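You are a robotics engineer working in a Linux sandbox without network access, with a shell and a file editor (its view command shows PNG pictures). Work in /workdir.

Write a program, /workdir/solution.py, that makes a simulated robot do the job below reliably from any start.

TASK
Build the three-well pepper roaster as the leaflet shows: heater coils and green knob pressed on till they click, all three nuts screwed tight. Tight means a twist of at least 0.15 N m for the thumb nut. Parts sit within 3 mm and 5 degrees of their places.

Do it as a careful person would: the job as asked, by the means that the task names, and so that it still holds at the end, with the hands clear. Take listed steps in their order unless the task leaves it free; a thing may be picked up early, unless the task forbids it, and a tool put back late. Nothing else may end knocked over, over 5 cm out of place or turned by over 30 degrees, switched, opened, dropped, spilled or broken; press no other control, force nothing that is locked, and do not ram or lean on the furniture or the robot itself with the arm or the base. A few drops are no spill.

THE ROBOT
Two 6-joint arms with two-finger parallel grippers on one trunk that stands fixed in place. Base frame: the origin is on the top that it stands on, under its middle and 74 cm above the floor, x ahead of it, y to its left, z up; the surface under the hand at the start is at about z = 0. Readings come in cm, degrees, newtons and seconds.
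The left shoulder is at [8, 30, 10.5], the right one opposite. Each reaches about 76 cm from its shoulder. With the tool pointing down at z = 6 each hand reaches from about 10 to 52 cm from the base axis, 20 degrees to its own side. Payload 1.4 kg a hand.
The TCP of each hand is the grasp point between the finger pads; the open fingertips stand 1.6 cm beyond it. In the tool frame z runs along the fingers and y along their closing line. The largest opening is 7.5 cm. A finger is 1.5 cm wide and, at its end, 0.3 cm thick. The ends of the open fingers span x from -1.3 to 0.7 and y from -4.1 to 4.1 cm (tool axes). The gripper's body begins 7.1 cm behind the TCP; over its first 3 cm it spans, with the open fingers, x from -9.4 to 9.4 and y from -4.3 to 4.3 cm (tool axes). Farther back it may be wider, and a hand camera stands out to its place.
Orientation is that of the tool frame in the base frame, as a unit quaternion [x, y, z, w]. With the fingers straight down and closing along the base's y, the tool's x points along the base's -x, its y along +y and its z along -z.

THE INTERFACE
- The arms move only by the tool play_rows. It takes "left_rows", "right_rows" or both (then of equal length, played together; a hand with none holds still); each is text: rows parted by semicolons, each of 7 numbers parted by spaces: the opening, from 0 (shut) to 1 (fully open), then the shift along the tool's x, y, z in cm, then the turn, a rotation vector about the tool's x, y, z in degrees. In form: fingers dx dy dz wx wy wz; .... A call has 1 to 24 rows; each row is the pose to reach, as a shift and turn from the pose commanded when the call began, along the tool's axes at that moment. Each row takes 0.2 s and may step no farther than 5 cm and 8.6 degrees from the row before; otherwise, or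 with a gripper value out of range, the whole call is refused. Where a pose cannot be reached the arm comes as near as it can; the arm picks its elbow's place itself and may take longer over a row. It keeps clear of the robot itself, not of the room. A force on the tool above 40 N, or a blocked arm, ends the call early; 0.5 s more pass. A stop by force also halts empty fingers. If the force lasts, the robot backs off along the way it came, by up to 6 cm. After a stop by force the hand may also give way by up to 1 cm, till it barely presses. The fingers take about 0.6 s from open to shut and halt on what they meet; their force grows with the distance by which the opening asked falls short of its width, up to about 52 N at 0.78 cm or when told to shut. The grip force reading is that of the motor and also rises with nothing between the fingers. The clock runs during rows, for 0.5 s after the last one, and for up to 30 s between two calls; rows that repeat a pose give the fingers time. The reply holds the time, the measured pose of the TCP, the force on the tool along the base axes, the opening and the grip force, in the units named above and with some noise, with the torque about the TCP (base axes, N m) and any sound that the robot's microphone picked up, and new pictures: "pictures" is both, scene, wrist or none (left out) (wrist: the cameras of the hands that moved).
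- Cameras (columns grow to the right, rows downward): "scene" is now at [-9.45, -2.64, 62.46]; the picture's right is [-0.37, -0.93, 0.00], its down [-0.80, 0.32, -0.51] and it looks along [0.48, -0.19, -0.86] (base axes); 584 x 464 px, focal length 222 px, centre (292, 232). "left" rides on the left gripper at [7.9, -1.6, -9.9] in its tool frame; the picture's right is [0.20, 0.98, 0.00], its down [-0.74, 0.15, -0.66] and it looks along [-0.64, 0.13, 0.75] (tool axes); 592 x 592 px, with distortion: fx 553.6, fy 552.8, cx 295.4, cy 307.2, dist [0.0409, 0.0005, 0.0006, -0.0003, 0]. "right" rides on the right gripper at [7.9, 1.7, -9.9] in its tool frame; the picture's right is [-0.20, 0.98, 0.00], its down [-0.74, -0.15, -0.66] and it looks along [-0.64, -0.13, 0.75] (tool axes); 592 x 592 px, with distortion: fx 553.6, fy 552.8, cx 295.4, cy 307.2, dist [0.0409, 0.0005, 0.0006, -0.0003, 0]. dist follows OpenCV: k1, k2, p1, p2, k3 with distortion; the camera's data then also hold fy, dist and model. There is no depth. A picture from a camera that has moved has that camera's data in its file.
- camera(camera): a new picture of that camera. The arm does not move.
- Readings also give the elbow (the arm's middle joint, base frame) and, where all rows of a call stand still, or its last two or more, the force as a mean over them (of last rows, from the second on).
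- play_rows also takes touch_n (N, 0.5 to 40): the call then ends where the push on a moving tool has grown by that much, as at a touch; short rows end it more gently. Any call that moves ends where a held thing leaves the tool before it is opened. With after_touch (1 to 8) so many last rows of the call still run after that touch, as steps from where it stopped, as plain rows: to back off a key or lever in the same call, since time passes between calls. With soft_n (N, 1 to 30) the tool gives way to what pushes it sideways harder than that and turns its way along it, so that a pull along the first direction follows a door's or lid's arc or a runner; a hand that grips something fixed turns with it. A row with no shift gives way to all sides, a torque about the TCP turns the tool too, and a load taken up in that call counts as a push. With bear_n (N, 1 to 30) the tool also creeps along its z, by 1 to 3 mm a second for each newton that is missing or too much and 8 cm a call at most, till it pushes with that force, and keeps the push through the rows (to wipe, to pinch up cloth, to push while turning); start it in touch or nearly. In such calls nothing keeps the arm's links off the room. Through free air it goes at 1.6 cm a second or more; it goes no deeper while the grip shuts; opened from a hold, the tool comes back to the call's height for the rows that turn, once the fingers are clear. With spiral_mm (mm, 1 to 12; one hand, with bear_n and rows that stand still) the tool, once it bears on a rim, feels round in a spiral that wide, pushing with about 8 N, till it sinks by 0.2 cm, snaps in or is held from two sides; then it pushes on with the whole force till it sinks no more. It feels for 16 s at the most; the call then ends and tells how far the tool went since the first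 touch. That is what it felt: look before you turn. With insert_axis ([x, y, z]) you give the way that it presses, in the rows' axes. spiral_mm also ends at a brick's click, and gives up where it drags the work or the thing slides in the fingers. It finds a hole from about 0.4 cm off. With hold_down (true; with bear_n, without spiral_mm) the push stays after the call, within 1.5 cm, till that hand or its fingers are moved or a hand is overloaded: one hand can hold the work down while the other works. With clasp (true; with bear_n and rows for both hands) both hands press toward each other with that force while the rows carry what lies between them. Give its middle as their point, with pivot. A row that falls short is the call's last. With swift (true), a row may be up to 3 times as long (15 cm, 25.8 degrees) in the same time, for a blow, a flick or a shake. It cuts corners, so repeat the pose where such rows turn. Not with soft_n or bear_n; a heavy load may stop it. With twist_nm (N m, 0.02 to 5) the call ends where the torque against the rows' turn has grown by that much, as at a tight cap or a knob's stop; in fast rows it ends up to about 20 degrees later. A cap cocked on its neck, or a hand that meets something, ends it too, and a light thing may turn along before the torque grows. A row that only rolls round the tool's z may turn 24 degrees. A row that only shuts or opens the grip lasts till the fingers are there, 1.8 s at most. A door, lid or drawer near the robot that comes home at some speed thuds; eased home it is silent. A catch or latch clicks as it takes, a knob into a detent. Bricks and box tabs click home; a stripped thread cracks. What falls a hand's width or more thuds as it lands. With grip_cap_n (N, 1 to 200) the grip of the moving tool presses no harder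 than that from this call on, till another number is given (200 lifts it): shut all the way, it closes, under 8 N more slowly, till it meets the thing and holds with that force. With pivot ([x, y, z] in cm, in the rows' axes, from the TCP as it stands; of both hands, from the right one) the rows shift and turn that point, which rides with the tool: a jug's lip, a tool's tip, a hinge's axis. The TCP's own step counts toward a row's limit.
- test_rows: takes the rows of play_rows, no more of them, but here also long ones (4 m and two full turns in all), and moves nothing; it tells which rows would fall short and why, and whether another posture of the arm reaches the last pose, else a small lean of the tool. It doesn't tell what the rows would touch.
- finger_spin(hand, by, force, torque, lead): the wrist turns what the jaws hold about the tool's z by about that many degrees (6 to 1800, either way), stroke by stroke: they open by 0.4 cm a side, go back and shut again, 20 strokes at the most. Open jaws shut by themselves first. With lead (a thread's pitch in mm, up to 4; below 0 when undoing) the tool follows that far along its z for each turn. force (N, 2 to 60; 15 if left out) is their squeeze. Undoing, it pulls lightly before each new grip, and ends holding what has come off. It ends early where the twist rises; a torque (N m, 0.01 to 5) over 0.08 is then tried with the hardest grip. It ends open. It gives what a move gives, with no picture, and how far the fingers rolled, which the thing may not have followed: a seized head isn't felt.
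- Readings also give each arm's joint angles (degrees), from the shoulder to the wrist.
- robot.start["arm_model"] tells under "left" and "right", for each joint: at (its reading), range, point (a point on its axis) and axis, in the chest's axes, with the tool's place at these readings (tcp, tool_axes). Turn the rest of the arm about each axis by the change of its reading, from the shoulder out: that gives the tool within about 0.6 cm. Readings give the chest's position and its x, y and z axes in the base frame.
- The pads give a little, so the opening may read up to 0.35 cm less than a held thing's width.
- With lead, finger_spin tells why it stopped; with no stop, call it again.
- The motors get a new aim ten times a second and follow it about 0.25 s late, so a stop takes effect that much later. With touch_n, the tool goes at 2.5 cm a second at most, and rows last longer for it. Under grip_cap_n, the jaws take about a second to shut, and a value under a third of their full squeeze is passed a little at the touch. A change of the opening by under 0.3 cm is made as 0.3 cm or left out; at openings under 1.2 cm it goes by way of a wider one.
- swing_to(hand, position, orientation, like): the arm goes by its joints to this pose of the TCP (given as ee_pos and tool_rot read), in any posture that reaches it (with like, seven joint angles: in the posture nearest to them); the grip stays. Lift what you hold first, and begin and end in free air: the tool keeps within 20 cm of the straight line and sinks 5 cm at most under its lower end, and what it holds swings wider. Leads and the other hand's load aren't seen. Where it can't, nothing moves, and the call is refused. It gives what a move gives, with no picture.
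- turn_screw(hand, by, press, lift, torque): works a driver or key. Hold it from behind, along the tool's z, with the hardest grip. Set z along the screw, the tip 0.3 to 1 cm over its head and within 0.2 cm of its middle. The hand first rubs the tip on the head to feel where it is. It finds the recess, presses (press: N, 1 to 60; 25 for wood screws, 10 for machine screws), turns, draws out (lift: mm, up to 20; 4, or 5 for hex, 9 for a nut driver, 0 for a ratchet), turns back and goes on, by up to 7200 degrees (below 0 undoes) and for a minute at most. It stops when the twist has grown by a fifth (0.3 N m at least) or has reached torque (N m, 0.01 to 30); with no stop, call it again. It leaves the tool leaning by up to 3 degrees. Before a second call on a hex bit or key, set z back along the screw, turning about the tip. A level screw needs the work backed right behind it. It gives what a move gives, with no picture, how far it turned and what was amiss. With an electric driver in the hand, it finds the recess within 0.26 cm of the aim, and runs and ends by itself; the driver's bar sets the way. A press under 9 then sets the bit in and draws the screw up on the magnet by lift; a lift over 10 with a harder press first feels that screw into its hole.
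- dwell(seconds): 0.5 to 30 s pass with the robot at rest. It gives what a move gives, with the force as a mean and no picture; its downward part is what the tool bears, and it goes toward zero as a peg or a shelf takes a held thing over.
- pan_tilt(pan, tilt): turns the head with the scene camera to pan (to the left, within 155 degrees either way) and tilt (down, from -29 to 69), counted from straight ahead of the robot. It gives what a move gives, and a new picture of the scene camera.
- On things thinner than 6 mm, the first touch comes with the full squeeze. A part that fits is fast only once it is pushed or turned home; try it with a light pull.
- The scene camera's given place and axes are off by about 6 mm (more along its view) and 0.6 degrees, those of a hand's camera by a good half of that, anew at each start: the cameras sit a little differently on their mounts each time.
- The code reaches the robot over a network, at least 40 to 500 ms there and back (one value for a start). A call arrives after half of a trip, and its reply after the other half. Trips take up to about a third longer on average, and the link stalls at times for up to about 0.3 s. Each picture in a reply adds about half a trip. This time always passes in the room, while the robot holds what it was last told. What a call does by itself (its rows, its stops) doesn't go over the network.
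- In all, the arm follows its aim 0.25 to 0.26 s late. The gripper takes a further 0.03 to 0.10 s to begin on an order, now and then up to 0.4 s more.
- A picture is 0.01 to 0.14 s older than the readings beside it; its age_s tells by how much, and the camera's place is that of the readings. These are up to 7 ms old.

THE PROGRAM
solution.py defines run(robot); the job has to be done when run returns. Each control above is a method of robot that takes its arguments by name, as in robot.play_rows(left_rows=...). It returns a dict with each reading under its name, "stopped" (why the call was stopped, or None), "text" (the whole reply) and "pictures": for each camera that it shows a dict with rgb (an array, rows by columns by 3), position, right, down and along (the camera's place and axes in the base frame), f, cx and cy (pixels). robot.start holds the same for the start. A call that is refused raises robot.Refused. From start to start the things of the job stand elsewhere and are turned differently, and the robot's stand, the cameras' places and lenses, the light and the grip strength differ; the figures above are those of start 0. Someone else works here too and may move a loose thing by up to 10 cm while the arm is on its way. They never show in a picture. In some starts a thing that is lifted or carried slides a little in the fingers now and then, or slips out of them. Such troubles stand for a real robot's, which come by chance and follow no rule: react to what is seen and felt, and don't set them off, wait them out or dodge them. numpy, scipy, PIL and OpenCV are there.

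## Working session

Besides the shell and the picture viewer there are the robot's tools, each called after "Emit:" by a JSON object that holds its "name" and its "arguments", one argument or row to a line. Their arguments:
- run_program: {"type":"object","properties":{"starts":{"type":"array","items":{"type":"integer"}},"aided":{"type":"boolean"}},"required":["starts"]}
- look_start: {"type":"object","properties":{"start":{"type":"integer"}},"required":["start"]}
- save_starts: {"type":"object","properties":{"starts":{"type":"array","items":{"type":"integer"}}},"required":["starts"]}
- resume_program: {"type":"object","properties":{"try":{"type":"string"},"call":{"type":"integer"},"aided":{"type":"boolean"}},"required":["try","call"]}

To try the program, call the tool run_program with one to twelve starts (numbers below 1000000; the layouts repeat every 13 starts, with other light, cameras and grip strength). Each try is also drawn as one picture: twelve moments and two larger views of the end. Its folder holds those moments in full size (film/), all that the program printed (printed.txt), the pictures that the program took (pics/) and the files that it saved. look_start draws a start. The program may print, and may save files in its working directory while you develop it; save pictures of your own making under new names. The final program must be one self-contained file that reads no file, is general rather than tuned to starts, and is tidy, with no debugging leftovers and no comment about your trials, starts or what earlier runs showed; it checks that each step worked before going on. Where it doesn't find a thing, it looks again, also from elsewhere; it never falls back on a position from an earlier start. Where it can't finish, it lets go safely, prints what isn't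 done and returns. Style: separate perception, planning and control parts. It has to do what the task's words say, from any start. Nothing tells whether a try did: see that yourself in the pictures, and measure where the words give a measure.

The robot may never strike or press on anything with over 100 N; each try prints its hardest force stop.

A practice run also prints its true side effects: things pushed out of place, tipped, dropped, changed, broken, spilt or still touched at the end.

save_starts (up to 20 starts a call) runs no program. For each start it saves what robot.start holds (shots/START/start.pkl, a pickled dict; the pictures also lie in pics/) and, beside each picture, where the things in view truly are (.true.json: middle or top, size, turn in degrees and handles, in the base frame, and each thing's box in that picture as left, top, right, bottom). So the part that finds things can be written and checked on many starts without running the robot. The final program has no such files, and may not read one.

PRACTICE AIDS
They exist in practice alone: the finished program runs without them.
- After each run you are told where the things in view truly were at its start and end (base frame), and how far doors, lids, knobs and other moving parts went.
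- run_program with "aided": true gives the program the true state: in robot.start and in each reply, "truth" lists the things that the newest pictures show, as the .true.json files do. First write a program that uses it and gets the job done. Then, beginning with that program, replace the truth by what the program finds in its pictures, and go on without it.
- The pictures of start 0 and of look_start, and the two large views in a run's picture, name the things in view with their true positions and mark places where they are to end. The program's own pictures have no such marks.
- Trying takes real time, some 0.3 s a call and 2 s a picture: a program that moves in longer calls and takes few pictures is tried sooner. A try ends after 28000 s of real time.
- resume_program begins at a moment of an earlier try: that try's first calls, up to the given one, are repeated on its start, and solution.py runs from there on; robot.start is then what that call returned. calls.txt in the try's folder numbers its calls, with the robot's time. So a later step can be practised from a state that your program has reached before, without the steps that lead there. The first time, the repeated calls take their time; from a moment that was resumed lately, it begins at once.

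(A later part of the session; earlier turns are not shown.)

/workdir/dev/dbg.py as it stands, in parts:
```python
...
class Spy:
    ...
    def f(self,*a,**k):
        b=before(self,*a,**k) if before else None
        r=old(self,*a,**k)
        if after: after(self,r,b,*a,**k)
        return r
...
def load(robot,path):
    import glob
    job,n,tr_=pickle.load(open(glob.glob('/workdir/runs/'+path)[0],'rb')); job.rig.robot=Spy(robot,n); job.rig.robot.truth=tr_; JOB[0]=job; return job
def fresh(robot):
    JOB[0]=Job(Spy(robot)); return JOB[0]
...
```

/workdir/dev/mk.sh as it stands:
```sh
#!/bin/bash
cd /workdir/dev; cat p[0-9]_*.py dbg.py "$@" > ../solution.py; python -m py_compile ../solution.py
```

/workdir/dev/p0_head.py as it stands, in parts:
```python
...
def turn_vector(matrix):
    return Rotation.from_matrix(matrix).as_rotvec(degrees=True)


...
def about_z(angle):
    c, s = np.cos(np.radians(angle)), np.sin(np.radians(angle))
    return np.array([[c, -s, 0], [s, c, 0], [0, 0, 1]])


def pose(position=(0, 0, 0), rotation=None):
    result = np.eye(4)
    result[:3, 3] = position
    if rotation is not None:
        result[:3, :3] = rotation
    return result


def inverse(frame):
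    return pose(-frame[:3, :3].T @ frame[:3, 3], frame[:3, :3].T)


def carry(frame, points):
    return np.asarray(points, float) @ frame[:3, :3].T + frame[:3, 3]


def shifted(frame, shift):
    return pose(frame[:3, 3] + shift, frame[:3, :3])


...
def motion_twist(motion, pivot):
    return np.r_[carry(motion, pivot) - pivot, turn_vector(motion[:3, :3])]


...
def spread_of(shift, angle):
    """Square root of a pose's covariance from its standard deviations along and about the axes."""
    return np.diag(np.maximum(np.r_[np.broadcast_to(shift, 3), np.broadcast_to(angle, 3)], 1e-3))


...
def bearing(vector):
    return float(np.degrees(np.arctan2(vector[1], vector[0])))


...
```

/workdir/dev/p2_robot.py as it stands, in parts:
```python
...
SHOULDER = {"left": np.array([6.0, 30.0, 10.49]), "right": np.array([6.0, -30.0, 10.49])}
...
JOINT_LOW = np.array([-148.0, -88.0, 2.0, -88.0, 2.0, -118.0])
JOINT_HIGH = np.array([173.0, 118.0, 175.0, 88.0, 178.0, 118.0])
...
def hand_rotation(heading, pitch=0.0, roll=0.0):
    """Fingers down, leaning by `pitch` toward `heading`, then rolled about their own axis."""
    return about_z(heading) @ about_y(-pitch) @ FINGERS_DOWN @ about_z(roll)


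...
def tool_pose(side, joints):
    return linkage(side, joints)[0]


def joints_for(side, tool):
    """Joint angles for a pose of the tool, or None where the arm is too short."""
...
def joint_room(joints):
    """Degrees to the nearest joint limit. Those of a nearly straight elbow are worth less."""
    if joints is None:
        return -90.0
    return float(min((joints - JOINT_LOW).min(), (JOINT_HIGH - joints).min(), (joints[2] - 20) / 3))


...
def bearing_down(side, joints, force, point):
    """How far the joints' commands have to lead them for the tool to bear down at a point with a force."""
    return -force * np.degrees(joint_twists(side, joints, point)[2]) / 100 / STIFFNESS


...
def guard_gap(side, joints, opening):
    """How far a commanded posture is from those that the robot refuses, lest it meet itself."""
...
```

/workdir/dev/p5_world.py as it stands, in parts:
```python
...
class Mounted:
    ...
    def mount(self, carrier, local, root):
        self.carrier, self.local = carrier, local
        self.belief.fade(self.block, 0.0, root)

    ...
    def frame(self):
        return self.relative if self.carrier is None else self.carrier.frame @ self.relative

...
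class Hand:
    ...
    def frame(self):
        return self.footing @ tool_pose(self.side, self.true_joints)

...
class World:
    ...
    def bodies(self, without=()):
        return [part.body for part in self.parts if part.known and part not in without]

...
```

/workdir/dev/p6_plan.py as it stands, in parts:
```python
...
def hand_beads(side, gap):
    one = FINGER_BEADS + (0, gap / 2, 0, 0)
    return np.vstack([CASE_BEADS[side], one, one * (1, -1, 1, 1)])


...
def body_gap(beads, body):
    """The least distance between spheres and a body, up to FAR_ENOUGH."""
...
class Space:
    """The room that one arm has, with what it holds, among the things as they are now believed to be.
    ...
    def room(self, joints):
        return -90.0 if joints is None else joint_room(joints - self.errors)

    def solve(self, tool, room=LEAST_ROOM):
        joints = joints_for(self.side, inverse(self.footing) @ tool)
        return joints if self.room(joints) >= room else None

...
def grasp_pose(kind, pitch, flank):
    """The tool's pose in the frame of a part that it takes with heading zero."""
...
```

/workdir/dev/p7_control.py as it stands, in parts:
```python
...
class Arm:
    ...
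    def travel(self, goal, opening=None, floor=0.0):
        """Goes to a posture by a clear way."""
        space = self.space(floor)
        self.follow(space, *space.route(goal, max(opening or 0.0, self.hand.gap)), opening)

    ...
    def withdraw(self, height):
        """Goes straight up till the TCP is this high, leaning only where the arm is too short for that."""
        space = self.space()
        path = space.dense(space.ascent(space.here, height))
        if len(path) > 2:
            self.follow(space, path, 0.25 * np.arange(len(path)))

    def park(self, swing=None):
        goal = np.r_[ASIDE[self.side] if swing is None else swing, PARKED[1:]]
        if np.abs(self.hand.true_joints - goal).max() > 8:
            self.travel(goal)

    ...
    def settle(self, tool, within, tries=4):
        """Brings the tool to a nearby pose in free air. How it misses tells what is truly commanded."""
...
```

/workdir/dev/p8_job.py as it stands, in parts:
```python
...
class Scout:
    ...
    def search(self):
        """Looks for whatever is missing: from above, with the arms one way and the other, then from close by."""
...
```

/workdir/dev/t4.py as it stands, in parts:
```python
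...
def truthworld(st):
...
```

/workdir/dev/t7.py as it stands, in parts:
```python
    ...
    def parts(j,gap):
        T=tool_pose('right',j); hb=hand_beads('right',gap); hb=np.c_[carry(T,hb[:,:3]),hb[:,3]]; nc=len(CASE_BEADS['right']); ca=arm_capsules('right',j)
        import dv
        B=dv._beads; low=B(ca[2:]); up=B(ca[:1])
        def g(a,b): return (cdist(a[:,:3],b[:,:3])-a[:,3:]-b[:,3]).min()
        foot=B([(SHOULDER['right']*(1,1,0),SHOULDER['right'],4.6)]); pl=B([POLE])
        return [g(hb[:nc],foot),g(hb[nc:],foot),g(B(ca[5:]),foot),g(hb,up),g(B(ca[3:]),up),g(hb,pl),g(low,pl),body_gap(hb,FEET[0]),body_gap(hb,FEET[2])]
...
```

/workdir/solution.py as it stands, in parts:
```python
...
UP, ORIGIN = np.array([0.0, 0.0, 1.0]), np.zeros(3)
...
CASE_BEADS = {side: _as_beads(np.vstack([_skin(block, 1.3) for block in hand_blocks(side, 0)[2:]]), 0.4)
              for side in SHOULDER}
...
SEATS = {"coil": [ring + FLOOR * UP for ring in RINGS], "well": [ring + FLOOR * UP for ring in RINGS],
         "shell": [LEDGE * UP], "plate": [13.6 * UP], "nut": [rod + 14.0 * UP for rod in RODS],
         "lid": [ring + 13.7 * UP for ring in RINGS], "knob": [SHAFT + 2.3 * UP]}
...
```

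```bash
cd /workdir/dev; cat > t10.py <<'EOF'
from t4 import *
def builtworld(st,upto=('coil','well','shell','plate','nut','lid')):
    W=truthworld(st)
    for kind in upto:
        for p,s in zip([p for p in W.parts if p.kind==kind],SEATS[kind]): p.mount(W.base,pose(s),spread_of(0,0)); p.known=True
    return W
if __name__=='__main__':
  for st in map(int,sys.argv[1:]):
    W=builtworld(st); seat=W.base.frame@pose(SEATS['knob'][0]); knob=W.parts[-1]; print(st,seat[:3,3],'yaw',bearing(W.base.frame[:3,0]))
    for side in SHOULDER:
        sp=Space(W,side,None,[knob],alone=True)
        for pitch in (-50,-42,-35,-28,-20,-10,0,7,14,21,28,35,42,50,57,64):
            g=grasp_pose('knob',pitch,0); o=[]
            for yaw in range(-180,180,6):
                T=seat@pose(rotation=about_z(yaw))@g; js=[sp.solve(shifted(T,l*UP)) for l in (0,2.4)]
                if any(j is None for j in js): continue
                gap=min(sp.gap(j,3.5,False) for j in js)
                if gap<0.1: continue
                F=0
                for F in range(0,62,2):
                    a=js[0]+bearing_down(side,js[0],F,seat[:3,3])
                    if sp.room(a)<0 or guard_gap(side,a,2.6)<0.6: break
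                o.append('%d:%.1f/%d%s'%(yaw,gap,F,'r' if sp.room(a)<0 else 'g'))
            if o: print('  ',side,pitch,' '.join(o))
EOF
python t10.py 0 1 2 4 10
```

```text
0 [ 19.  -25.    2.3] yaw 0.0
   right -50 102:0.2/60g 108:0.4/60g
   right -42 108:0.3/60g
   right -35 108:0.1/60g
   right -28 114:0.1/60g
1 [ 19.  -15.    2.3] yaw 0.0
   left -50 162:0.2/0g
   left -35 162:0.3/4g
   left -28 162:0.5/6g
   left -20 162:0.1/10g 168:0.1/4g
   right -50 120:0.4/60g 126:0.4/60g
   right -42 108:0.3/60g 114:0.4/60g 120:0.4/60g 126:0.4/38g 132:0.5/10g 138:0.5/4g
   right -35 108:0.1/60g 114:0.3/60g 120:0.4/40g 126:0.4/20g 132:0.5/10g 138:0.5/6g 144:0.5/6g 150:0.5/4g 156:0.6/4g 162:0.3/2g
   right -28 114:0.1/60g 120:0.4/42g 126:0.4/24g 132:0.5/16g 138:0.6/12g 144:0.6/10g 150:0.6/10g 156:0.6/10g 162:0.6/6g
   right -20 126:0.3/36g 132:0.5/28g 138:0.5/24g 144:0.5/22g 150:0.5/20g 156:0.6/20g 162:0.5/10g 168:0.5/2g
2 [ 17.01 -24.27   2.3 ] yaw -2.0
   right -50 102:0.2/60g
   right -35 108:0.1/0g
4 [20.61  5.17  2.3 ] yaw 2.0
   left -42 -168:0.5/12g -162:0.5/12g -156:0.5/12g -150:0.5/16g -144:0.5/16g -138:0.5/56g -132:0.5/50g 162:0.5/16g
   left -35 -180:0.6/18g -174:0.5/16g -168:0.6/14g -162:0.6/12g -156:0.6/12g -150:0.6/14g -144:0.5/16g -138:0.5/22g -132:0.5/60g -126:0.4/60g 162:0.6/12g 168:0.5/14g 174:0.6/18g
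   left -28 -180:0.6/22g -174:0.6/20g -168:0.5/18g -162:0.5/16g -156:0.5/16g -150:0.6/18g -144:0.6/20g -138:0.5/22g -132:0.5/60g -126:0.4/60g -120:0.4/60g -114:0.1/60g 168:0.5/16g 174:0.6/18g
   left -20 -180:0.2/28g -174:0.3/28g -168:0.5/26g -162:0.5/26g -156:0.5/26g -150:0.6/26g -144:0.6/28g -138:0.6/32g -132:0.5/48g -126:0.3/60g 168:0.1/22g 174:0.2/24g
   right -50 168:0.5/4g 174:0.5/4g
   right -42 -180:0.5/12g -174:0.5/12g -168:0.5/12g 156:0.5/4g 162:0.5/12g 168:0.5/12g 174:0.5/12g
   right -35 -180:0.6/20g -174:0.5/18g -168:0.5/20g 144:0.6/8g 150:0.5/12g 156:0.6/14g 162:0.6/14g 168:0.5/14g 174:0.5/16g
   right -28 -180:0.6/24g -174:0.5/18g -168:0.5/16g 138:0.5/22g 144:0.6/18g 150:0.6/16g 156:0.6/16g 162:0.5/16g 168:0.5/16g 174:0.5/18g
   right -20 -180:0.3/30g -174:0.2/24g -168:0.1/20g 132:0.5/54g 138:0.6/46g 144:0.6/26g 150:0.5/22g 156:0.6/22g 162:0.5/22g 168:0.5/22g 174:0.3/26g
10 [ 19.1 -14.    2.3] yaw 0.0
   left -50 162:0.2/2g 168:0.1/0g
   left -42 162:0.5/2g
   left -35 162:0.6/4g 168:0.3/4g
   left -28 162:0.5/6g 168:0.5/8g
   left -20 -180:0.2/2g -162:0.5/2g 162:0.1/10g 168:0.1/12g 174:0.2/6g
   right -50 120:0.4/60g 126:0.4/60g
   right -42 108:0.3/60g 114:0.4/60g 120:0.4/60g 126:0.4/60g 132:0.5/10g 138:0.5/4g
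   right -35 108:0.1/60g 114:0.3/60g 120:0.4/60g 126:0.4/22g 132:0.5/12g 138:0.5/8g 144:0.6/6g 150:0.5/4g 156:0.5/4g 162:0.5/4g 168:0.3/2g
   right -28 114:0.1/60g 120:0.4/42g 126:0.4/24g 132:0.5/18g 138:0.6/14g 144:0.6/12g 150:0.5/10g 156:0.6/10g 162:0.6/10g 168:0.6/4g
   right -20 -180:0.2/2g 126:0.3/36g 132:0.5/28g 138:0.5/24g 144:0.6/22g 150:0.5/20g 156:0.6/20g 162:0.5/20g 168:0.5/8g 174:0.3/4g
```

```bash
cd /workdir/dev; cat > t11.py <<'EOF'
from t10 import *
import dv
for st in map(int,sys.argv[1:]):
    W=builtworld(st); seat=W.base.frame@pose(SEATS['knob'][0]); knob=W.parts[-1]; print(st,seat[:3,3])
    for side in SHOULDER:
        sp=Space(W,side,None,[knob],alone=True)
        for pitch in (-42,-35,-28,-20,-10,0,14,28,42,50):
            g=grasp_pose('knob',pitch,0); o=[]
            for yaw in range(-180,180,6):
                T=seat@pose(rotation=about_z(yaw))@g; j=joints_for(side,T)
                if j is None: continue
                hb=hand_beads(side,3.3); hb=np.c_[carry(T,hb[:,:3]),hb[:,3]]
                gb=min(body_gap(hb,b) for b in W.bodies([knob]))
                if gb<-0.3 or joint_room(j)<-12: continue
                k=np.argmin(np.minimum(j-JOINT_LOW,JOINT_HIGH-j))
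                o.append('%d:%.1f/r%.0f(J%d)/g%.1f'%(yaw,gb,joint_room(j),k+1,guard_gap(side,j,3.3)))
            if o: print('  ',side,pitch,' '.join(o[:12]))
EOF
python t11.py 0 2
```

```text
0 [ 19.  -25.    2.3]
   left -42 150:0.5/r-10(J6)/g-4.5 156:0.5/r-2(J6)/g-4.5 162:0.5/r6(J6)/g-4.4 168:0.5/r8(J6)/g-4.2
   left -35 150:0.5/r-9(J6)/g-4.0 156:0.5/r-1(J6)/g-4.0 162:0.5/r6(J6)/g-3.9 168:0.5/r5(J6)/g-3.7
   left -28 150:0.4/r-8(J6)/g-3.0 156:0.4/r-1(J6)/g-3.0 162:0.5/r6(J6)/g-2.9 168:0.5/r0(J4)/g-3.0
   left -20 150:0.3/r-9(J6)/g-1.8 156:0.2/r-2(J6)/g-1.7 162:0.1/r2(J6)/g-2.1
   left 50 -30:-0.2/r16(J5)/g-1.4 -24:-0.2/r14(J5)/g-2.5 -18:0.2/r10(J4)/g-3.2 -12:0.5/r4(J4)/g-3.3
   right -42 -180:0.5/r7(J3)/g-4.4 -174:0.5/r6(J3)/g-4.9 -168:0.5/r2(J4)/g-5.0 -162:0.5/r-7(J4)/g-5.5 -156:0.5/r-7(J4)/g-5.5 -150:0.5/r2(J4)/g-5.0 -144:0.5/r6(J3)/g-4.9 -138:0.5/r7(J3)/g-4.4 -132:0.5/r9(J3)/g-3.7 -126:0.5/r11(J3)/g-3.2 -120:0.4/r14(J3)/g-2.6 -114:0.4/r16(J3)/g-1.9
   right -35 -180:0.5/r10(J3)/g-4.3 -174:0.5/r9(J3)/g-4.9 -168:0.5/r5(J4)/g-5.2 -162:0.5/r2(J6)/g-5.5 -156:0.5/r2(J6)/g-5.5 -150:0.5/r5(J4)/g-5.2 -144:0.5/r9(J3)/g-4.9 -138:0.5/r10(J3)/g-4.3 -132:0.5/r11(J3)/g-3.5 -126:0.5/r13(J3)/g-3.1 -120:0.4/r15(J3)/g-2.4 -114:0.4/r17(J3)/g-1.7
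   right -28 -180:0.5/r13(J3)/g-3.8 -174:0.5/r4(J6)/g-4.4 -144:0.3/r4(J6)/g-4.4 -138:0.3/r13(J3)/g-3.8 -132:0.4/r14(J3)/g-3.2 -126:0.5/r15(J3)/g-3.0 -120:0.4/r17(J3)/g-2.3 -114:0.2/r18(J3)/g-1.4 -108:-0.2/r20(J3)/g-1.0 108:-0.2/r22(J4)/g1.6 114:0.2/r23(J4)/g0.8 120:0.4/r24(J4)/g-0.2
   right -20 -180:0.3/r-4(J6)/g-2.7 -138:0.2/r-4(J6)/g-2.7 -132:0.3/r6(J6)/g-2.8 -126:0.4/r15(J6)/g-2.7 -120:0.0/r19(J3)/g-2.6 120:0.0/r24(J4)/g0.3 126:0.5/r24(J4)/g-0.5 132:0.6/r24(J4)/g-1.1 138:0.6/r24(J4)/g-1.5 144:0.6/r24(J3)/g-1.7 150:0.6/r22(J3)/g-1.8 156:0.6/r20(J3)/g-2.1
   right -10 132:-0.2/r24(J4)/g-0.1 138:-0.0/r23(J4)/g-0.7
   right 50 -30:-0.2/r12(J6)/g-1.4 -24:-0.2/r19(J4)/g-2.5 -18:0.2/r19(J3)/g-3.2 -12:0.5/r17(J3)/g-3.3 -6:0.5/r15(J3)/g-3.2 0:0.5/r14(J3)/g-3.3 6:0.5/r11(J2)/g-3.5 12:0.5/r3(J2)/g-4.5 18:0.2/r-1(J2)/g-4.4 24:-0.2/r-1(J2)/g-4.6 30:-0.2/r3(J2)/g-4.5
2 [ 17.01 -24.27   2.3 ]
   left -42 150:0.5/r-10(J6)/g-6.3 156:0.5/r-2(J6)/g-6.3 162:0.5/r6(J6)/g-6.3 168:0.5/r11(J6)/g-6.2 174:0.5/r4(J4)/g-5.9
   left -35 150:0.5/r-9(J6)/g-5.1 156:0.5/r-1(J6)/g-5.1 162:0.5/r6(J6)/g-5.1 168:0.5/r9(J6)/g-5.1 174:0.5/r1(J4)/g-5.0
   left -28 150:0.4/r-8(J6)/g-3.9 156:0.4/r-1(J6)/g-3.9 162:0.5/r6(J6)/g-3.9 168:0.5/r6(J6)/g-3.9
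   left -20 150:0.3/r-9(J6)/g-2.6 156:0.2/r-2(J6)/g-2.6 162:0.1/r5(J6)/g-2.6 168:0.1/r0(J4)/g-3.1
   left 50 -30:-0.2/r18(J5)/g-0.7 -24:-0.2/r16(J5)/g-0.9 -18:0.2/r12(J4)/g-1.1 -12:0.5/r8(J4)/g-1.5
   right -42 -180:0.5/r11(J3)/g-5.5 -174:0.5/r9(J3)/g-5.0 -168:0.5/r7(J3)/g-5.4 -162:0.5/r3(J4)/g-5.6 -156:0.5/r-5(J1)/g-6.5 -150:0.5/r-3(J4)/g-6.9 -144:0.5/r-1(J4)/g-6.4 -138:0.5/r4(J4)/g-6.1 -132:0.5/r8(J3)/g-5.8 -126:0.5/r9(J3)/g-5.3 -120:0.4/r11(J3)/g-4.8 -114:0.4/r13(J3)/g-4.1
   right -35 -180:0.5/r12(J3)/g-4.8 -174:0.5/r10(J4)/g-4.9 -168:0.5/r5(J4)/g-5.5 -162:0.5/r-1(J4)/g-5.7 -156:0.5/r-8(J4)/g-6.0 -144:0.5/r-7(J4)/g-5.9 -138:0.5/r0(J4)/g-5.7 -132:0.5/r6(J4)/g-5.4 -126:0.5/r11(J4)/g-4.9 -120:0.4/r13(J3)/g-4.7 -114:0.4/r14(J3)/g-3.9 -108:0.2/r16(J3)/g-3.1
   right -28 -180:0.5/r13(J4)/g-4.6 -174:0.5/r10(J4)/g-4.6 -168:0.5/r7(J4)/g-5.0 -162:0.5/r3(J4)/g-5.4 -156:0.4/r1(J4)/g-5.5 -144:0.3/r1(J4)/g-5.5 -138:0.3/r4(J4)/g-5.3 -132:0.4/r7(J4)/g-5.0 -126:0.5/r11(J4)/g-4.7 -120:0.4/r14(J4)/g-4.6 -114:0.2/r16(J3)/g-3.9 -108:-0.2/r17(J3)/g-2.9
   right -20 -180:0.3/r14(J4)/g-4.3 -174:0.2/r12(J6)/g-4.1 -168:0.1/r1(J6)/g-4.1 -138:0.2/r-11(J6)/g-4.4 -132:0.3/r3(J6)/g-4.0 -126:0.4/r13(J4)/g-4.2 -120:0.0/r15(J4)/g-4.2 120:0.0/r22(J4)/g-0.3 126:0.5/r22(J4)/g-0.8 132:0.6/r22(J4)/g-1.6 138:0.6/r22(J4)/g-2.1 144:0.6/r22(J4)/g-2.5
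   right -10 132:-0.2/r22(J4)/g-1.0 138:-0.0/r21(J4)/g-1.4
   right 50 -30:-0.2/r-5(J6)/g-1.5 -24:-0.2/r-0(J6)/g-1.6 -18:0.2/r6(J6)/g-1.6 -12:0.5/r12(J4)/g-1.5 -6:0.5/r13(J4)/g-1.4 0:0.5/r13(J4)/g-1.5 6:0.5/r14(J4)/g-1.7 12:0.5/r15(J3)/g-2.1 18:0.2/r7(J2)/g-2.9 24:-0.2/r-3(J2)/g-3.1 30:-0.2/r-7(J2)/g-3.8
```

```bash
cd /workdir/dev; cat > t12.py <<'EOF'
from t10 import *
def best(W,F):
    seat=W.base.frame@pose(SEATS['knob'][0]); knob=W.parts[-1]; res=[]
    for side in SHOULDER:
        sp=Space(W,side,None,[knob],alone=True); tall=[p.body for p in W.parts if p.known and p.kind in('shell','plate','nut','lid') and p.carrier]
        for pitch in (-36,-32,-28,-24,-20,-15,-10,42,46,50):
            g=grasp_pose('knob',pitch,0)
            for yaw in range(-180,180,3):
                T=seat@pose(rotation=about_z(yaw))@g; j=sp.solve(T)
                if j is None: continue
                a=j+bearing_down(side,j,F,seat[:3,3])
                if sp.room(a)<0: continue
                gg=min(guard_gap(side,j,3.3),guard_gap(side,a,2.6))
                if gg<-1: continue
                hb=CASE_BEADS[side].copy(); hb[:,:3]=carry(T,hb[:,:3])
                gb=min(body_gap(hb,b) for b in tall)
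                res.append((min(gb,gg-0.5),side[0],pitch,yaw,gb,gg))
    return '%.1f %s p%d y%d (%.1f %.1f)'%max(res) if res else None
for st in map(int,sys.argv[1:]):
    W=builtworld(st); B=W.base.frame.copy(); print(st,B[:2,3])
    for dy,dx,yaw in ((0,0,0),(0,0,-10),(0,0,-20),(0,0,-27),(4,0,0),(0,4,0),(2,0,-15)):
        W.base.mount(None,shifted(B,(dx,dy,0))@pose(rotation=about_z(yaw)),spread_of(0,0))
        print('   ',dx,dy,yaw,best(W,0),' | ',best(W,42))
EOF
(python t12.py 0 2 > /tmp/a.txt &  python t12.py 1 4 > /tmp/b.txt; wait); cat /tmp/a.txt /tmp/b.txt
cat > /tmp/t.py <<'EOF'
import sys; sys.path.insert(0,'/workdir/dev')
from dv import *
for run in ('021_start1','019_start1','022_start0','022_start4','022_start7','023_start1'):
    fs=sorted(glob.glob(f'/workdir/runs/{run}/v*.pkl')); o=[]
    for f in fs[::max(1,len(fs)//6)]+fs[-1:]:
        t=pickle.load(open(f,'rb'))['truth']; t=t['things'] if isinstance(t,dict) else t or []
        o+=[(x['centre'][:2],x['yaw']) for x in t if x['name']=='roaster base']
    print(run,o)
print([x for x in t if x['name']=='roaster base'])
EOF
python /tmp/t.py
```

```text
0 [ 30.5 -25. ]
    0 0 0 0.5 r p-36 y108 (0.5 1.3)  |  0.5 r p-36 y108 (0.5 1.3)
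    0 0 -10 1.6 r p-36 y120 (1.6 2.3)  |  1.6 r p-36 y120 (1.6 2.3)
    0 0 -20 2.5 r p-36 y132 (2.5 3.5)  |  2.5 r p-36 y132 (2.5 3.5)
    0 0 -27 2.5 r p-36 y132 (2.5 5.3)  |  2.5 r p-36 y132 (2.5 5.3)
    0 4 0 1.6 r p-36 y120 (1.6 2.1)  |  1.1 r p-36 y117 (1.3 1.6)
    4 0 0 1.6 r p-36 y123 (1.9 2.1)  |  1.6 r p-36 y123 (1.9 2.1)
    0 2 -15 2.5 r p-36 y132 (2.5 3.3)  |  2.3 r p-36 y129 (2.4 2.8)
2 [ 28.5  -24.67]
    0 0 0 0.2 r p-36 y105 (0.2 0.8)  |  0.2 r p-36 y105 (0.2 0.8)
    0 0 -10 1.3 r p-36 y117 (1.3 2.0)  |  1.3 r p-36 y117 (1.3 2.0)
    0 0 -20 2.4 r p-36 y129 (2.4 3.2)  |  2.4 r p-36 y129 (2.4 3.0)
    0 0 -27 2.5 r p-36 y132 (2.5 4.3)  |  2.5 r p-36 y132 (2.5 4.3)
    0 4 0 1.1 r p-28 y123 (1.1 1.6)  |  0.8 r p-36 y111 (0.8 1.5)
    4 0 0 1.3 r p-36 y117 (1.3 2.3)  |  1.3 r p-36 y117 (1.3 2.3)
    0 2 -15 2.1 r p-36 y126 (2.1 2.6)  |  1.9 r p-36 y123 (1.9 2.7)
1 [ 30.5 -15. ]
    0 0 0 1.9 r p-36 y123 (1.9 2.5)  |  1.0 r p-36 y114 (1.0 2.4)
    0 0 -10 2.4 r p-36 y129 (2.4 3.0)  |  2.1 r p-36 y126 (2.1 2.6)
    0 0 -20 2.5 r p-36 y132 (2.5 4.3)  |  2.5 r p-36 y132 (2.5 4.3)
    0 0 -27 2.5 r p-36 y132 (2.5 5.7)  |  2.5 r p-36 y132 (2.5 5.7)
    0 4 0 1.9 r p-36 y123 (1.9 2.5)  |  1.4 r p-36 y120 (1.6 1.9)
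    4 0 0 2.5 r p-36 y132 (2.5 5.6)  |  2.3 r p-36 y129 (2.4 2.8)
    0 2 -15 2.5 r p-36 y132 (2.5 3.4)  |  2.5 r p-36 y132 (2.5 3.0)
4 [32.1   5.57]
    0 0 0 2.5 l p-36 y-132 (2.5 3.3)  |  2.4 l p-36 y-129 (2.4 3.0)
    0 0 -10 2.4 l p-36 y-132 (2.5 2.9)  |  1.6 l p-36 y-120 (1.6 2.5)
    0 0 -20 2.5 l p-36 y-132 (2.5 3.1)  |  0.8 l p-36 y-111 (0.8 2.0)
    0 0 -27 2.5 l p-36 y-132 (2.5 3.5)  |  0.4 r p46 y21 (0.7 0.9)
    0 4 0 2.5 l p-36 y-132 (2.5 3.4)  |  2.1 l p-36 y-126 (2.1 2.7)
    4 0 0 2.5 l p-36 y-132 (2.5 7.1)  |  2.5 l p-36 y-132 (2.5 5.5)
    0 2 -15 2.4 l p-36 y-129 (2.4 3.0)  |  1.0 l p-36 y-114 (1.0 1.9)
021_start1 [([28.4, -15.0], -90.0), ([28.4, -15.0], -90.0), ([28.4, -15.0], -90.0), ([28.4, -15.0], -90.0), ([28.4, -15.0], -90.0), ([28.4, -15.0], -90.0), ([28.4, -15.0], -90.0), ([28.4, -15.0], -90.0)]
019_start1 []
022_start0 [([28.4, -25.0], -90.0), ([28.4, -25.0], -90.0), ([28.4, -25.0], -90.0), ([28.4, -25.0], -90.0), ([28.4, -25.0], -90.0), ([28.4, -25.0], -90.0), ([28.4, -25.0], -90.0), ([28.4, -25.0], -90.0), ([28.4, -25.0], -90.0)]
022_start4 [([30.0, 5.5], -88.0), ([30.0, 5.5], -88.0), ([30.0, 5.5], -88.0), ([30.0, 5.5], -88.0), ([30.0, 5.5], -88.0), ([30.0, 5.5], -88.0), ([30.0, 5.5], -88.0), ([30.0, 5.5], -88.0), ([30.0, 5.5], -88.0), ([30.0, 5.5], -88.0)]
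022_start7 [([28.4, -25.0], -90.0), ([28.4, -25.0], -90.0), ([28.4, -25.0], -90.0), ([28.4, -25.0], -90.0), ([28.4, -25.0], -90.0), ([28.4, -25.0], -90.0), ([28.4, -25.0], -90.0), ([28.4, -25.0], -90.0), ([28.4, -25.0], -90.0)]
023_start1 [([28.4, -15.0], -90.0), ([28.4, -15.0], -90.0), ([28.4, -15.0], -90.0), ([28.4, -15.0], -90.0), ([28.4, -15.0], -90.0), ([28.4, -15.0], -90.0), ([28.4, -15.0], -90.0)]
[{'name': 'roaster base', 'centre': [28.4, -15.0, 7.8], 'size': [18.8, 23.0, 15.6], 'yaw': -90.0, 'tilt': 0, 'foot_top_z': [0.0, 15.6]}]
```

View /workdir/start0/pics/000_scene.png

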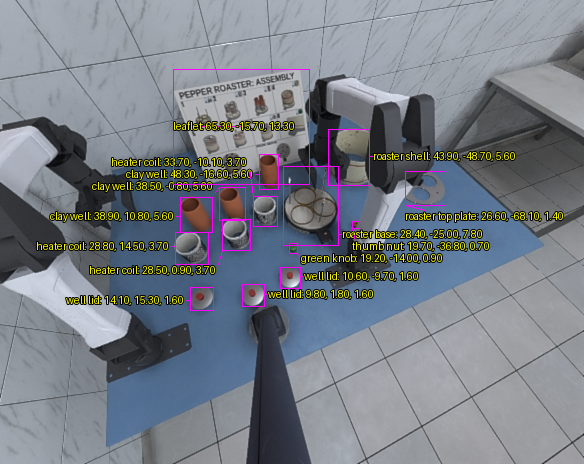

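```bash
cd /workdir/dev; cat > x7.py <<'EOF'
def run(robot):
    job=fresh(robot); robot=job.rig.robot.r
    for a in job.arms.values(): a.withdraw(30.0)
    job.arms['left'].park(); arm=job.arms['right']
    arm.travel(joints_for('right',pose((28,-22,20),hand_rotation(20,35))))
    arm.settle(arm.hand.frame,0.03)
    rng=np.random.default_rng(0); out=[]; here=inverse(tool_pose('right',arm.aim)); t0=time.time()
    while len(out)<260 and time.time()-t0<400:
        seat=np.array([rng.uniform(16,21.5),rng.choice([rng.uniform(-27,-22),rng.uniform(-17,-12),rng.uniform(-8,-3)],p=[.6,.25,.15]),2.3+rng.choice([0,0,rng.uniform(-1,6)])])
        pitch=rng.choice([-20,-28,-36,-36,-36]); F=rng.choice([0,0,20,42]); gap=rng.choice([2.0,2.6,3.5]) if not F else 2.6
        js=[joints_for('right',pose(seat,about_z(y))@grasp_pose('knob',pitch,0)) for y in np.arange(88,164,4)]
        js=[None if j is None else j+bearing_down('right',j,F,seat) for j in js]
        n=len(list(takewhile(lambda j:joint_room(j)>1,js)))
        if n<6 or np.abs(np.diff(js[:n],axis=0)).max()>25: continue
        line=[tool_pose('right',j) for j in js[:n]]; mid=[tool_pose('right',(arm.aim+js[0])/2),shifted(line[0],(1,4,6)),line[0]]
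        rows=';'.join(' '.join('%.3f'%v for v in (gap/7.5,*motion_twist(here@T,ORIGIN))) for T in mid+line[1:n])
        try: t=robot.test_rows(right_rows=rows)['text']
        except robot.Refused as e: t='refused %s'%e
        out.append(((seat,pitch,F),gap,np.array(js[:n]),t))
    pickle.dump(out,open('lim.pkl','wb')); print(len(out),time.time()-t0)
EOF
./mk.sh x7.py
```

```text
(no output)
```

Emit:
{"name": "run_program", "arguments": {
  "starts": [2],
  "aided": true
}}

```text
start 2: the program ran to its end; ended at 48 s after 268 calls; force stops 0; side effects: none; picture: runs/026_start2/film.png
truly, at the start (base frame, cm): roaster base middle [26.4, -24.6, 7.8], turned -92.0 degrees; clay well middle [42.5, -7.6, 5.6], turned -90.0 degrees; clay well middle [43.0, 1.7, 5.6], turned -109.0 degrees; clay well middle [38.4, 14.3, 5.6], turned -90.0 degrees; roaster shell middle [40.0, -48.7, 5.6], turned -105.0 degrees; roaster top plate middle [23.2, -64.6, 1.4], turned -57.0 degrees; well lid middle [20.9, -8.5, 1.6], turned -109.0 degrees; well lid middle [12.4, 2.0, 1.6], turned -102.0 degrees; well lid middle [11.6, 12.0, 1.6], turned -75.0 degrees; heater coil middle [32.3, -7.1, 3.7], turned -94.0 degrees; heater coil middle [33.9, 2.6, 3.7], turned -92.0 degrees; heater coil middle [28.9, 12.5, 3.7], turned -89.0 degrees; green knob middle [17.1, -17.1, 0.9], turned -87.0 degrees; leaflet middle [65.0, -20.7, 13.3], turned -95.0 degrees
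truly, at the end (base frame, cm): roaster base middle [26.4, -24.6, 7.8], turned -92.0 degrees; clay well middle [42.5, -7.6, 5.6], turned -90.0 degrees; clay well middle [43.0, 1.7, 5.6], turned -109.0 degrees; clay well middle [38.4, 14.3, 5.6], turned -90.0 degrees; roaster shell middle [40.0, -48.7, 5.6], turned -105.0 degrees; roaster top plate middle [23.2, -64.6, 1.4], turned -57.0 degrees; well lid middle [20.9, -8.5, 1.6], turned -109.0 degrees; well lid middle [12.4, 2.0, 1.6], turned -102.0 degrees; well lid middle [11.6, 12.0, 1.6], turned -75.0 degrees; heater coil middle [32.3, -7.1, 3.7], turned -94.0 degrees; heater coil middle [33.9, 2.6, 3.7], turned -92.0 degrees; heater coil middle [28.9, 12.5, 3.7], turned -89.0 degrees; thumb nut middle [21.8, -37.0, 0.7], turned -92.0 degrees; thumb nut middle [16.1, -39.3, 0.7], turned -114.0 degrees; thumb nut middle [21.5, -45.2, 0.7], turned -115.0 degrees; green knob middle [17.1, -17.1, 0.9], turned -87.0 degrees
260 102.8591582775116
```

```bash
cd /workdir/dev; cat > t13.py <<'EOF'
from dv import *
import re,collections
D=pickle.load(open('/workdir/runs/026_start2/lim.pkl','rb')); why=collections.Counter(); rows2=[]
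for (seat,pitch,F),gap,js,t in D:
    m=re.search(r'\(row (\d+): ([^;]*); short by ([\d.]+) cm and ([\d.]+)',t)
    if not m: why[t[:30]]+=1; rows2+=[((seat,pitch,F,88+4*k),gap,j,False) for k,j in enumerate(js)]; continue
    k=int(m[1])-3; why[(m[2],min(k,1))]+=1
    if k>0 and 'body' in m[2]:
        step=np.linalg.norm(turn_vector((inverse(tool_pose('right',js[k]))@tool_pose('right',js[k-1]))[:3,:3])); s=np.clip(float(m[4])/step,0,1)
        rows2.append(((seat,pitch,F,88+4*(k-s)),gap,js[k]+(js[k-1]-js[k])*s,True))
    if k>0: rows2+=[((seat,pitch,F,88+4*i),gap,js[i],False) for i in range(k)]
if __name__=='__main__':
    print(why)
    H=[(guard_gap('right',j,g),i,g) for i,g,j,h in rows2 if h]; print(len(H),np.percentile([h[0] for h in H],[0,10,50,90,100]))
    for g,(s,p,F,y),gap in sorted(H,key=lambda h:(h[1][1],h[1][2],h[1][0][0])):
        if s[1]<-22 and p==-36: print(s.round(1),p,F,gap,'yaw %.0f model %.1f'%(y,g))
    print(np.percentile([guard_gap('right',j,g) for i,g,j,h in rows2 if not h],[0,1,5,50]))
EOF
python t13.py
```

```text
Counter({("the arm would meet the robot's body", 1): 171, ('joint 4 at its end (1 is at the shoulder)', -1): 62, 'every row is in reach': 27})
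171 [-3.13 -2.33 -0.51 -0.    0.83]
[ 16.1 -25.8   2.3] -36 0 3.5 yaw 97 model 0.2
[ 16.9 -24.5   2.3] -36 0 2.0 yaw 112 model -0.4
[ 17.1 -26.4   2.3] -36 0 2.0 yaw 104 model -0.4
[ 17.1 -24.8   2.3] -36 0 3.5 yaw 112 model -0.5
[ 18.2 -24.5   2.3] -36 0 3.5 yaw 116 model -0.2
[ 18.2 -24.5   2.3] -36 0 2.6 yaw 116 model -0.2
[ 18.6 -25.8   2.3] -36 0 3.5 yaw 113 model -0.1
[ 18.7 -25.3   2.3] -36 0 2.0 yaw 116 model -0.2
[ 18.9 -25.9   2.3] -36 0 3.5 yaw 116 model -0.5
[ 19.  -27.    2.3] -36 0 2.6 yaw 112 model -0.4
[ 19.6 -25.3   2.3] -36 0 2.6 yaw 120 model -0.4
[ 19.6 -25.3   2.3] -36 0 3.5 yaw 120 model -0.4
[ 20.1 -23.8   2.3] -36 0 3.5 yaw 128 model -0.4
[ 20.3 -26.    2.3] -36 0 2.0 yaw 120 model -0.2
[ 20.3 -24.8   2.7] -36 0 2.6 yaw 125 model -0.3
[ 20.5 -23.8   2.3] -36 0 2.6 yaw 132 model -0.8
[ 20.7 -24.5   2.3] -36 0 2.0 yaw 128 model -0.4
[ 20.8 -24.    2.3] -36 0 2.6 yaw 132 model -0.6
[ 21.  -26.7   2.3] -36 0 2.6 yaw 124 model -0.5
[ 21.3 -26.6   2.3] -36 0 2.0 yaw 124 model -0.2
[ 16.2 -26.3   2.3] -36 20 2.6 yaw 104 model -0.3
[ 16.3 -23.7   2.3] -36 20 2.6 yaw 116 model -0.5
[ 17.1 -24.2   7.1] -36 20 2.6 yaw 128 model 0.7
[ 17.2 -25.6   2.3] -36 20 2.6 yaw 112 model -0.5
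[ 17.3 -26.8   2.3] -36 20 2.6 yaw 108 model -0.4
[ 17.5 -25.9   2.3] -36 20 2.6 yaw 112 model -0.5
[ 17.8 -25.1   2.3] -36 20 2.6 yaw 116 model -0.4
[ 18.4 -24.2   8.2] -36 20 2.6 yaw 144 model -0.6
[ 18.4 -26.8   6.1] -36 20 2.6 yaw 120 model 0.2
[ 18.8 -23.1   7. ] -36 20 2.6 yaw 136 model 0.6
[ 19.2 -24.4   2.3] -36 20 2.6 yaw 125 model -0.3
[ 19.2 -22.6   7.9] -36 20 2.6 yaw 153 model -1.0
[ 19.5 -22.4   2.3] -36 20 2.6 yaw 136 model -0.7
[ 19.6 -26.5   2.3] -36 20 2.6 yaw 121 model -0.5
[ 19.9 -23.4   2.3] -36 20 2.6 yaw 132 model -0.5
[ 20.6 -23.7   2.3] -36 20 2.6 yaw 133 model -0.5
[ 20.8 -25.1   6.5] -36 20 2.6 yaw 136 model -0.7
[ 21.4 -25.7   2.3] -36 20 2.6 yaw 129 model -0.5
[ 16.  -25.5   1.5] -36 42 2.6 yaw 138 model -2.3
[ 16.1 -26.2   2.3] -36 42 2.6 yaw 132 model -2.8
[ 16.2 -23.4   2.3] -36 42 2.6 yaw 140 model -2.9
[ 16.3 -26.1   2.3] -36 42 2.6 yaw 132 model -2.9
[ 16.8 -25.3   2.3] -36 42 2.6 yaw 133 model -2.8
[ 16.9 -23.8   2.3] -36 42 2.6 yaw 138 model -2.6
[ 16.9 -25.    2.7] -36 42 2.6 yaw 128 model -3.0
[ 17.3 -23.3   3.3] -36 42 2.6 yaw 134 model -2.9
[ 17.4 -25.8   3.3] -36 42 2.6 yaw 124 model -2.0
[ 17.5 -25.1   2.3] -36 42 2.6 yaw 132 model -2.7
[ 17.7 -25.1   2.3] -36 42 2.6 yaw 132 model -2.7
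[ 17.8 -26.2   2.3] -36 42 2.6 yaw 126 model -1.8
[ 18.  -26.6   2.8] -36 42 2.6 yaw 122 model -0.9
[ 18.  -24.2   2.3] -36 42 2.6 yaw 133 model -2.6
[ 18.1 -26.3   4.7] -36 42 2.6 yaw 122 model -0.5
[ 18.2 -22.4   2.3] -36 42 2.6 yaw 138 model -2.4
[ 18.5 -26.5   2.3] -36 42 2.6 yaw 125 model -1.0
[ 18.7 -22.8   7.3] -36 42 2.6 yaw 137 model 0.1
[ 18.9 -24.7   2.3] -36 42 2.6 yaw 132 model -2.0
[ 19.4 -26.9   2.3] -36 42 2.6 yaw 124 model -0.7
[ 19.7 -23.5   2. ] -36 42 2.6 yaw 137 model -1.9
[ 20.2 -22.2   6.4] -36 42 2.6 yaw 140 model -0.6
[ 20.3 -22.2   6. ] -36 42 2.6 yaw 140 model -0.9
[ 20.7 -26.3   2.3] -36 42 2.6 yaw 128 model -0.6
[ 20.7 -22.3   2.4] -36 42 2.6 yaw 140 model -1.7
[ 21.  -24.1   2.3] -36 42 2.6 yaw 134 model -0.6
[ 21.2 -22.3   2.3] -36 42 2.6 yaw 140 model -1.4
[ 21.2 -26.7   1.5] -36 42 2.6 yaw 136 model -2.6
[-3.44 -2.73 -1.58  2.29]
```

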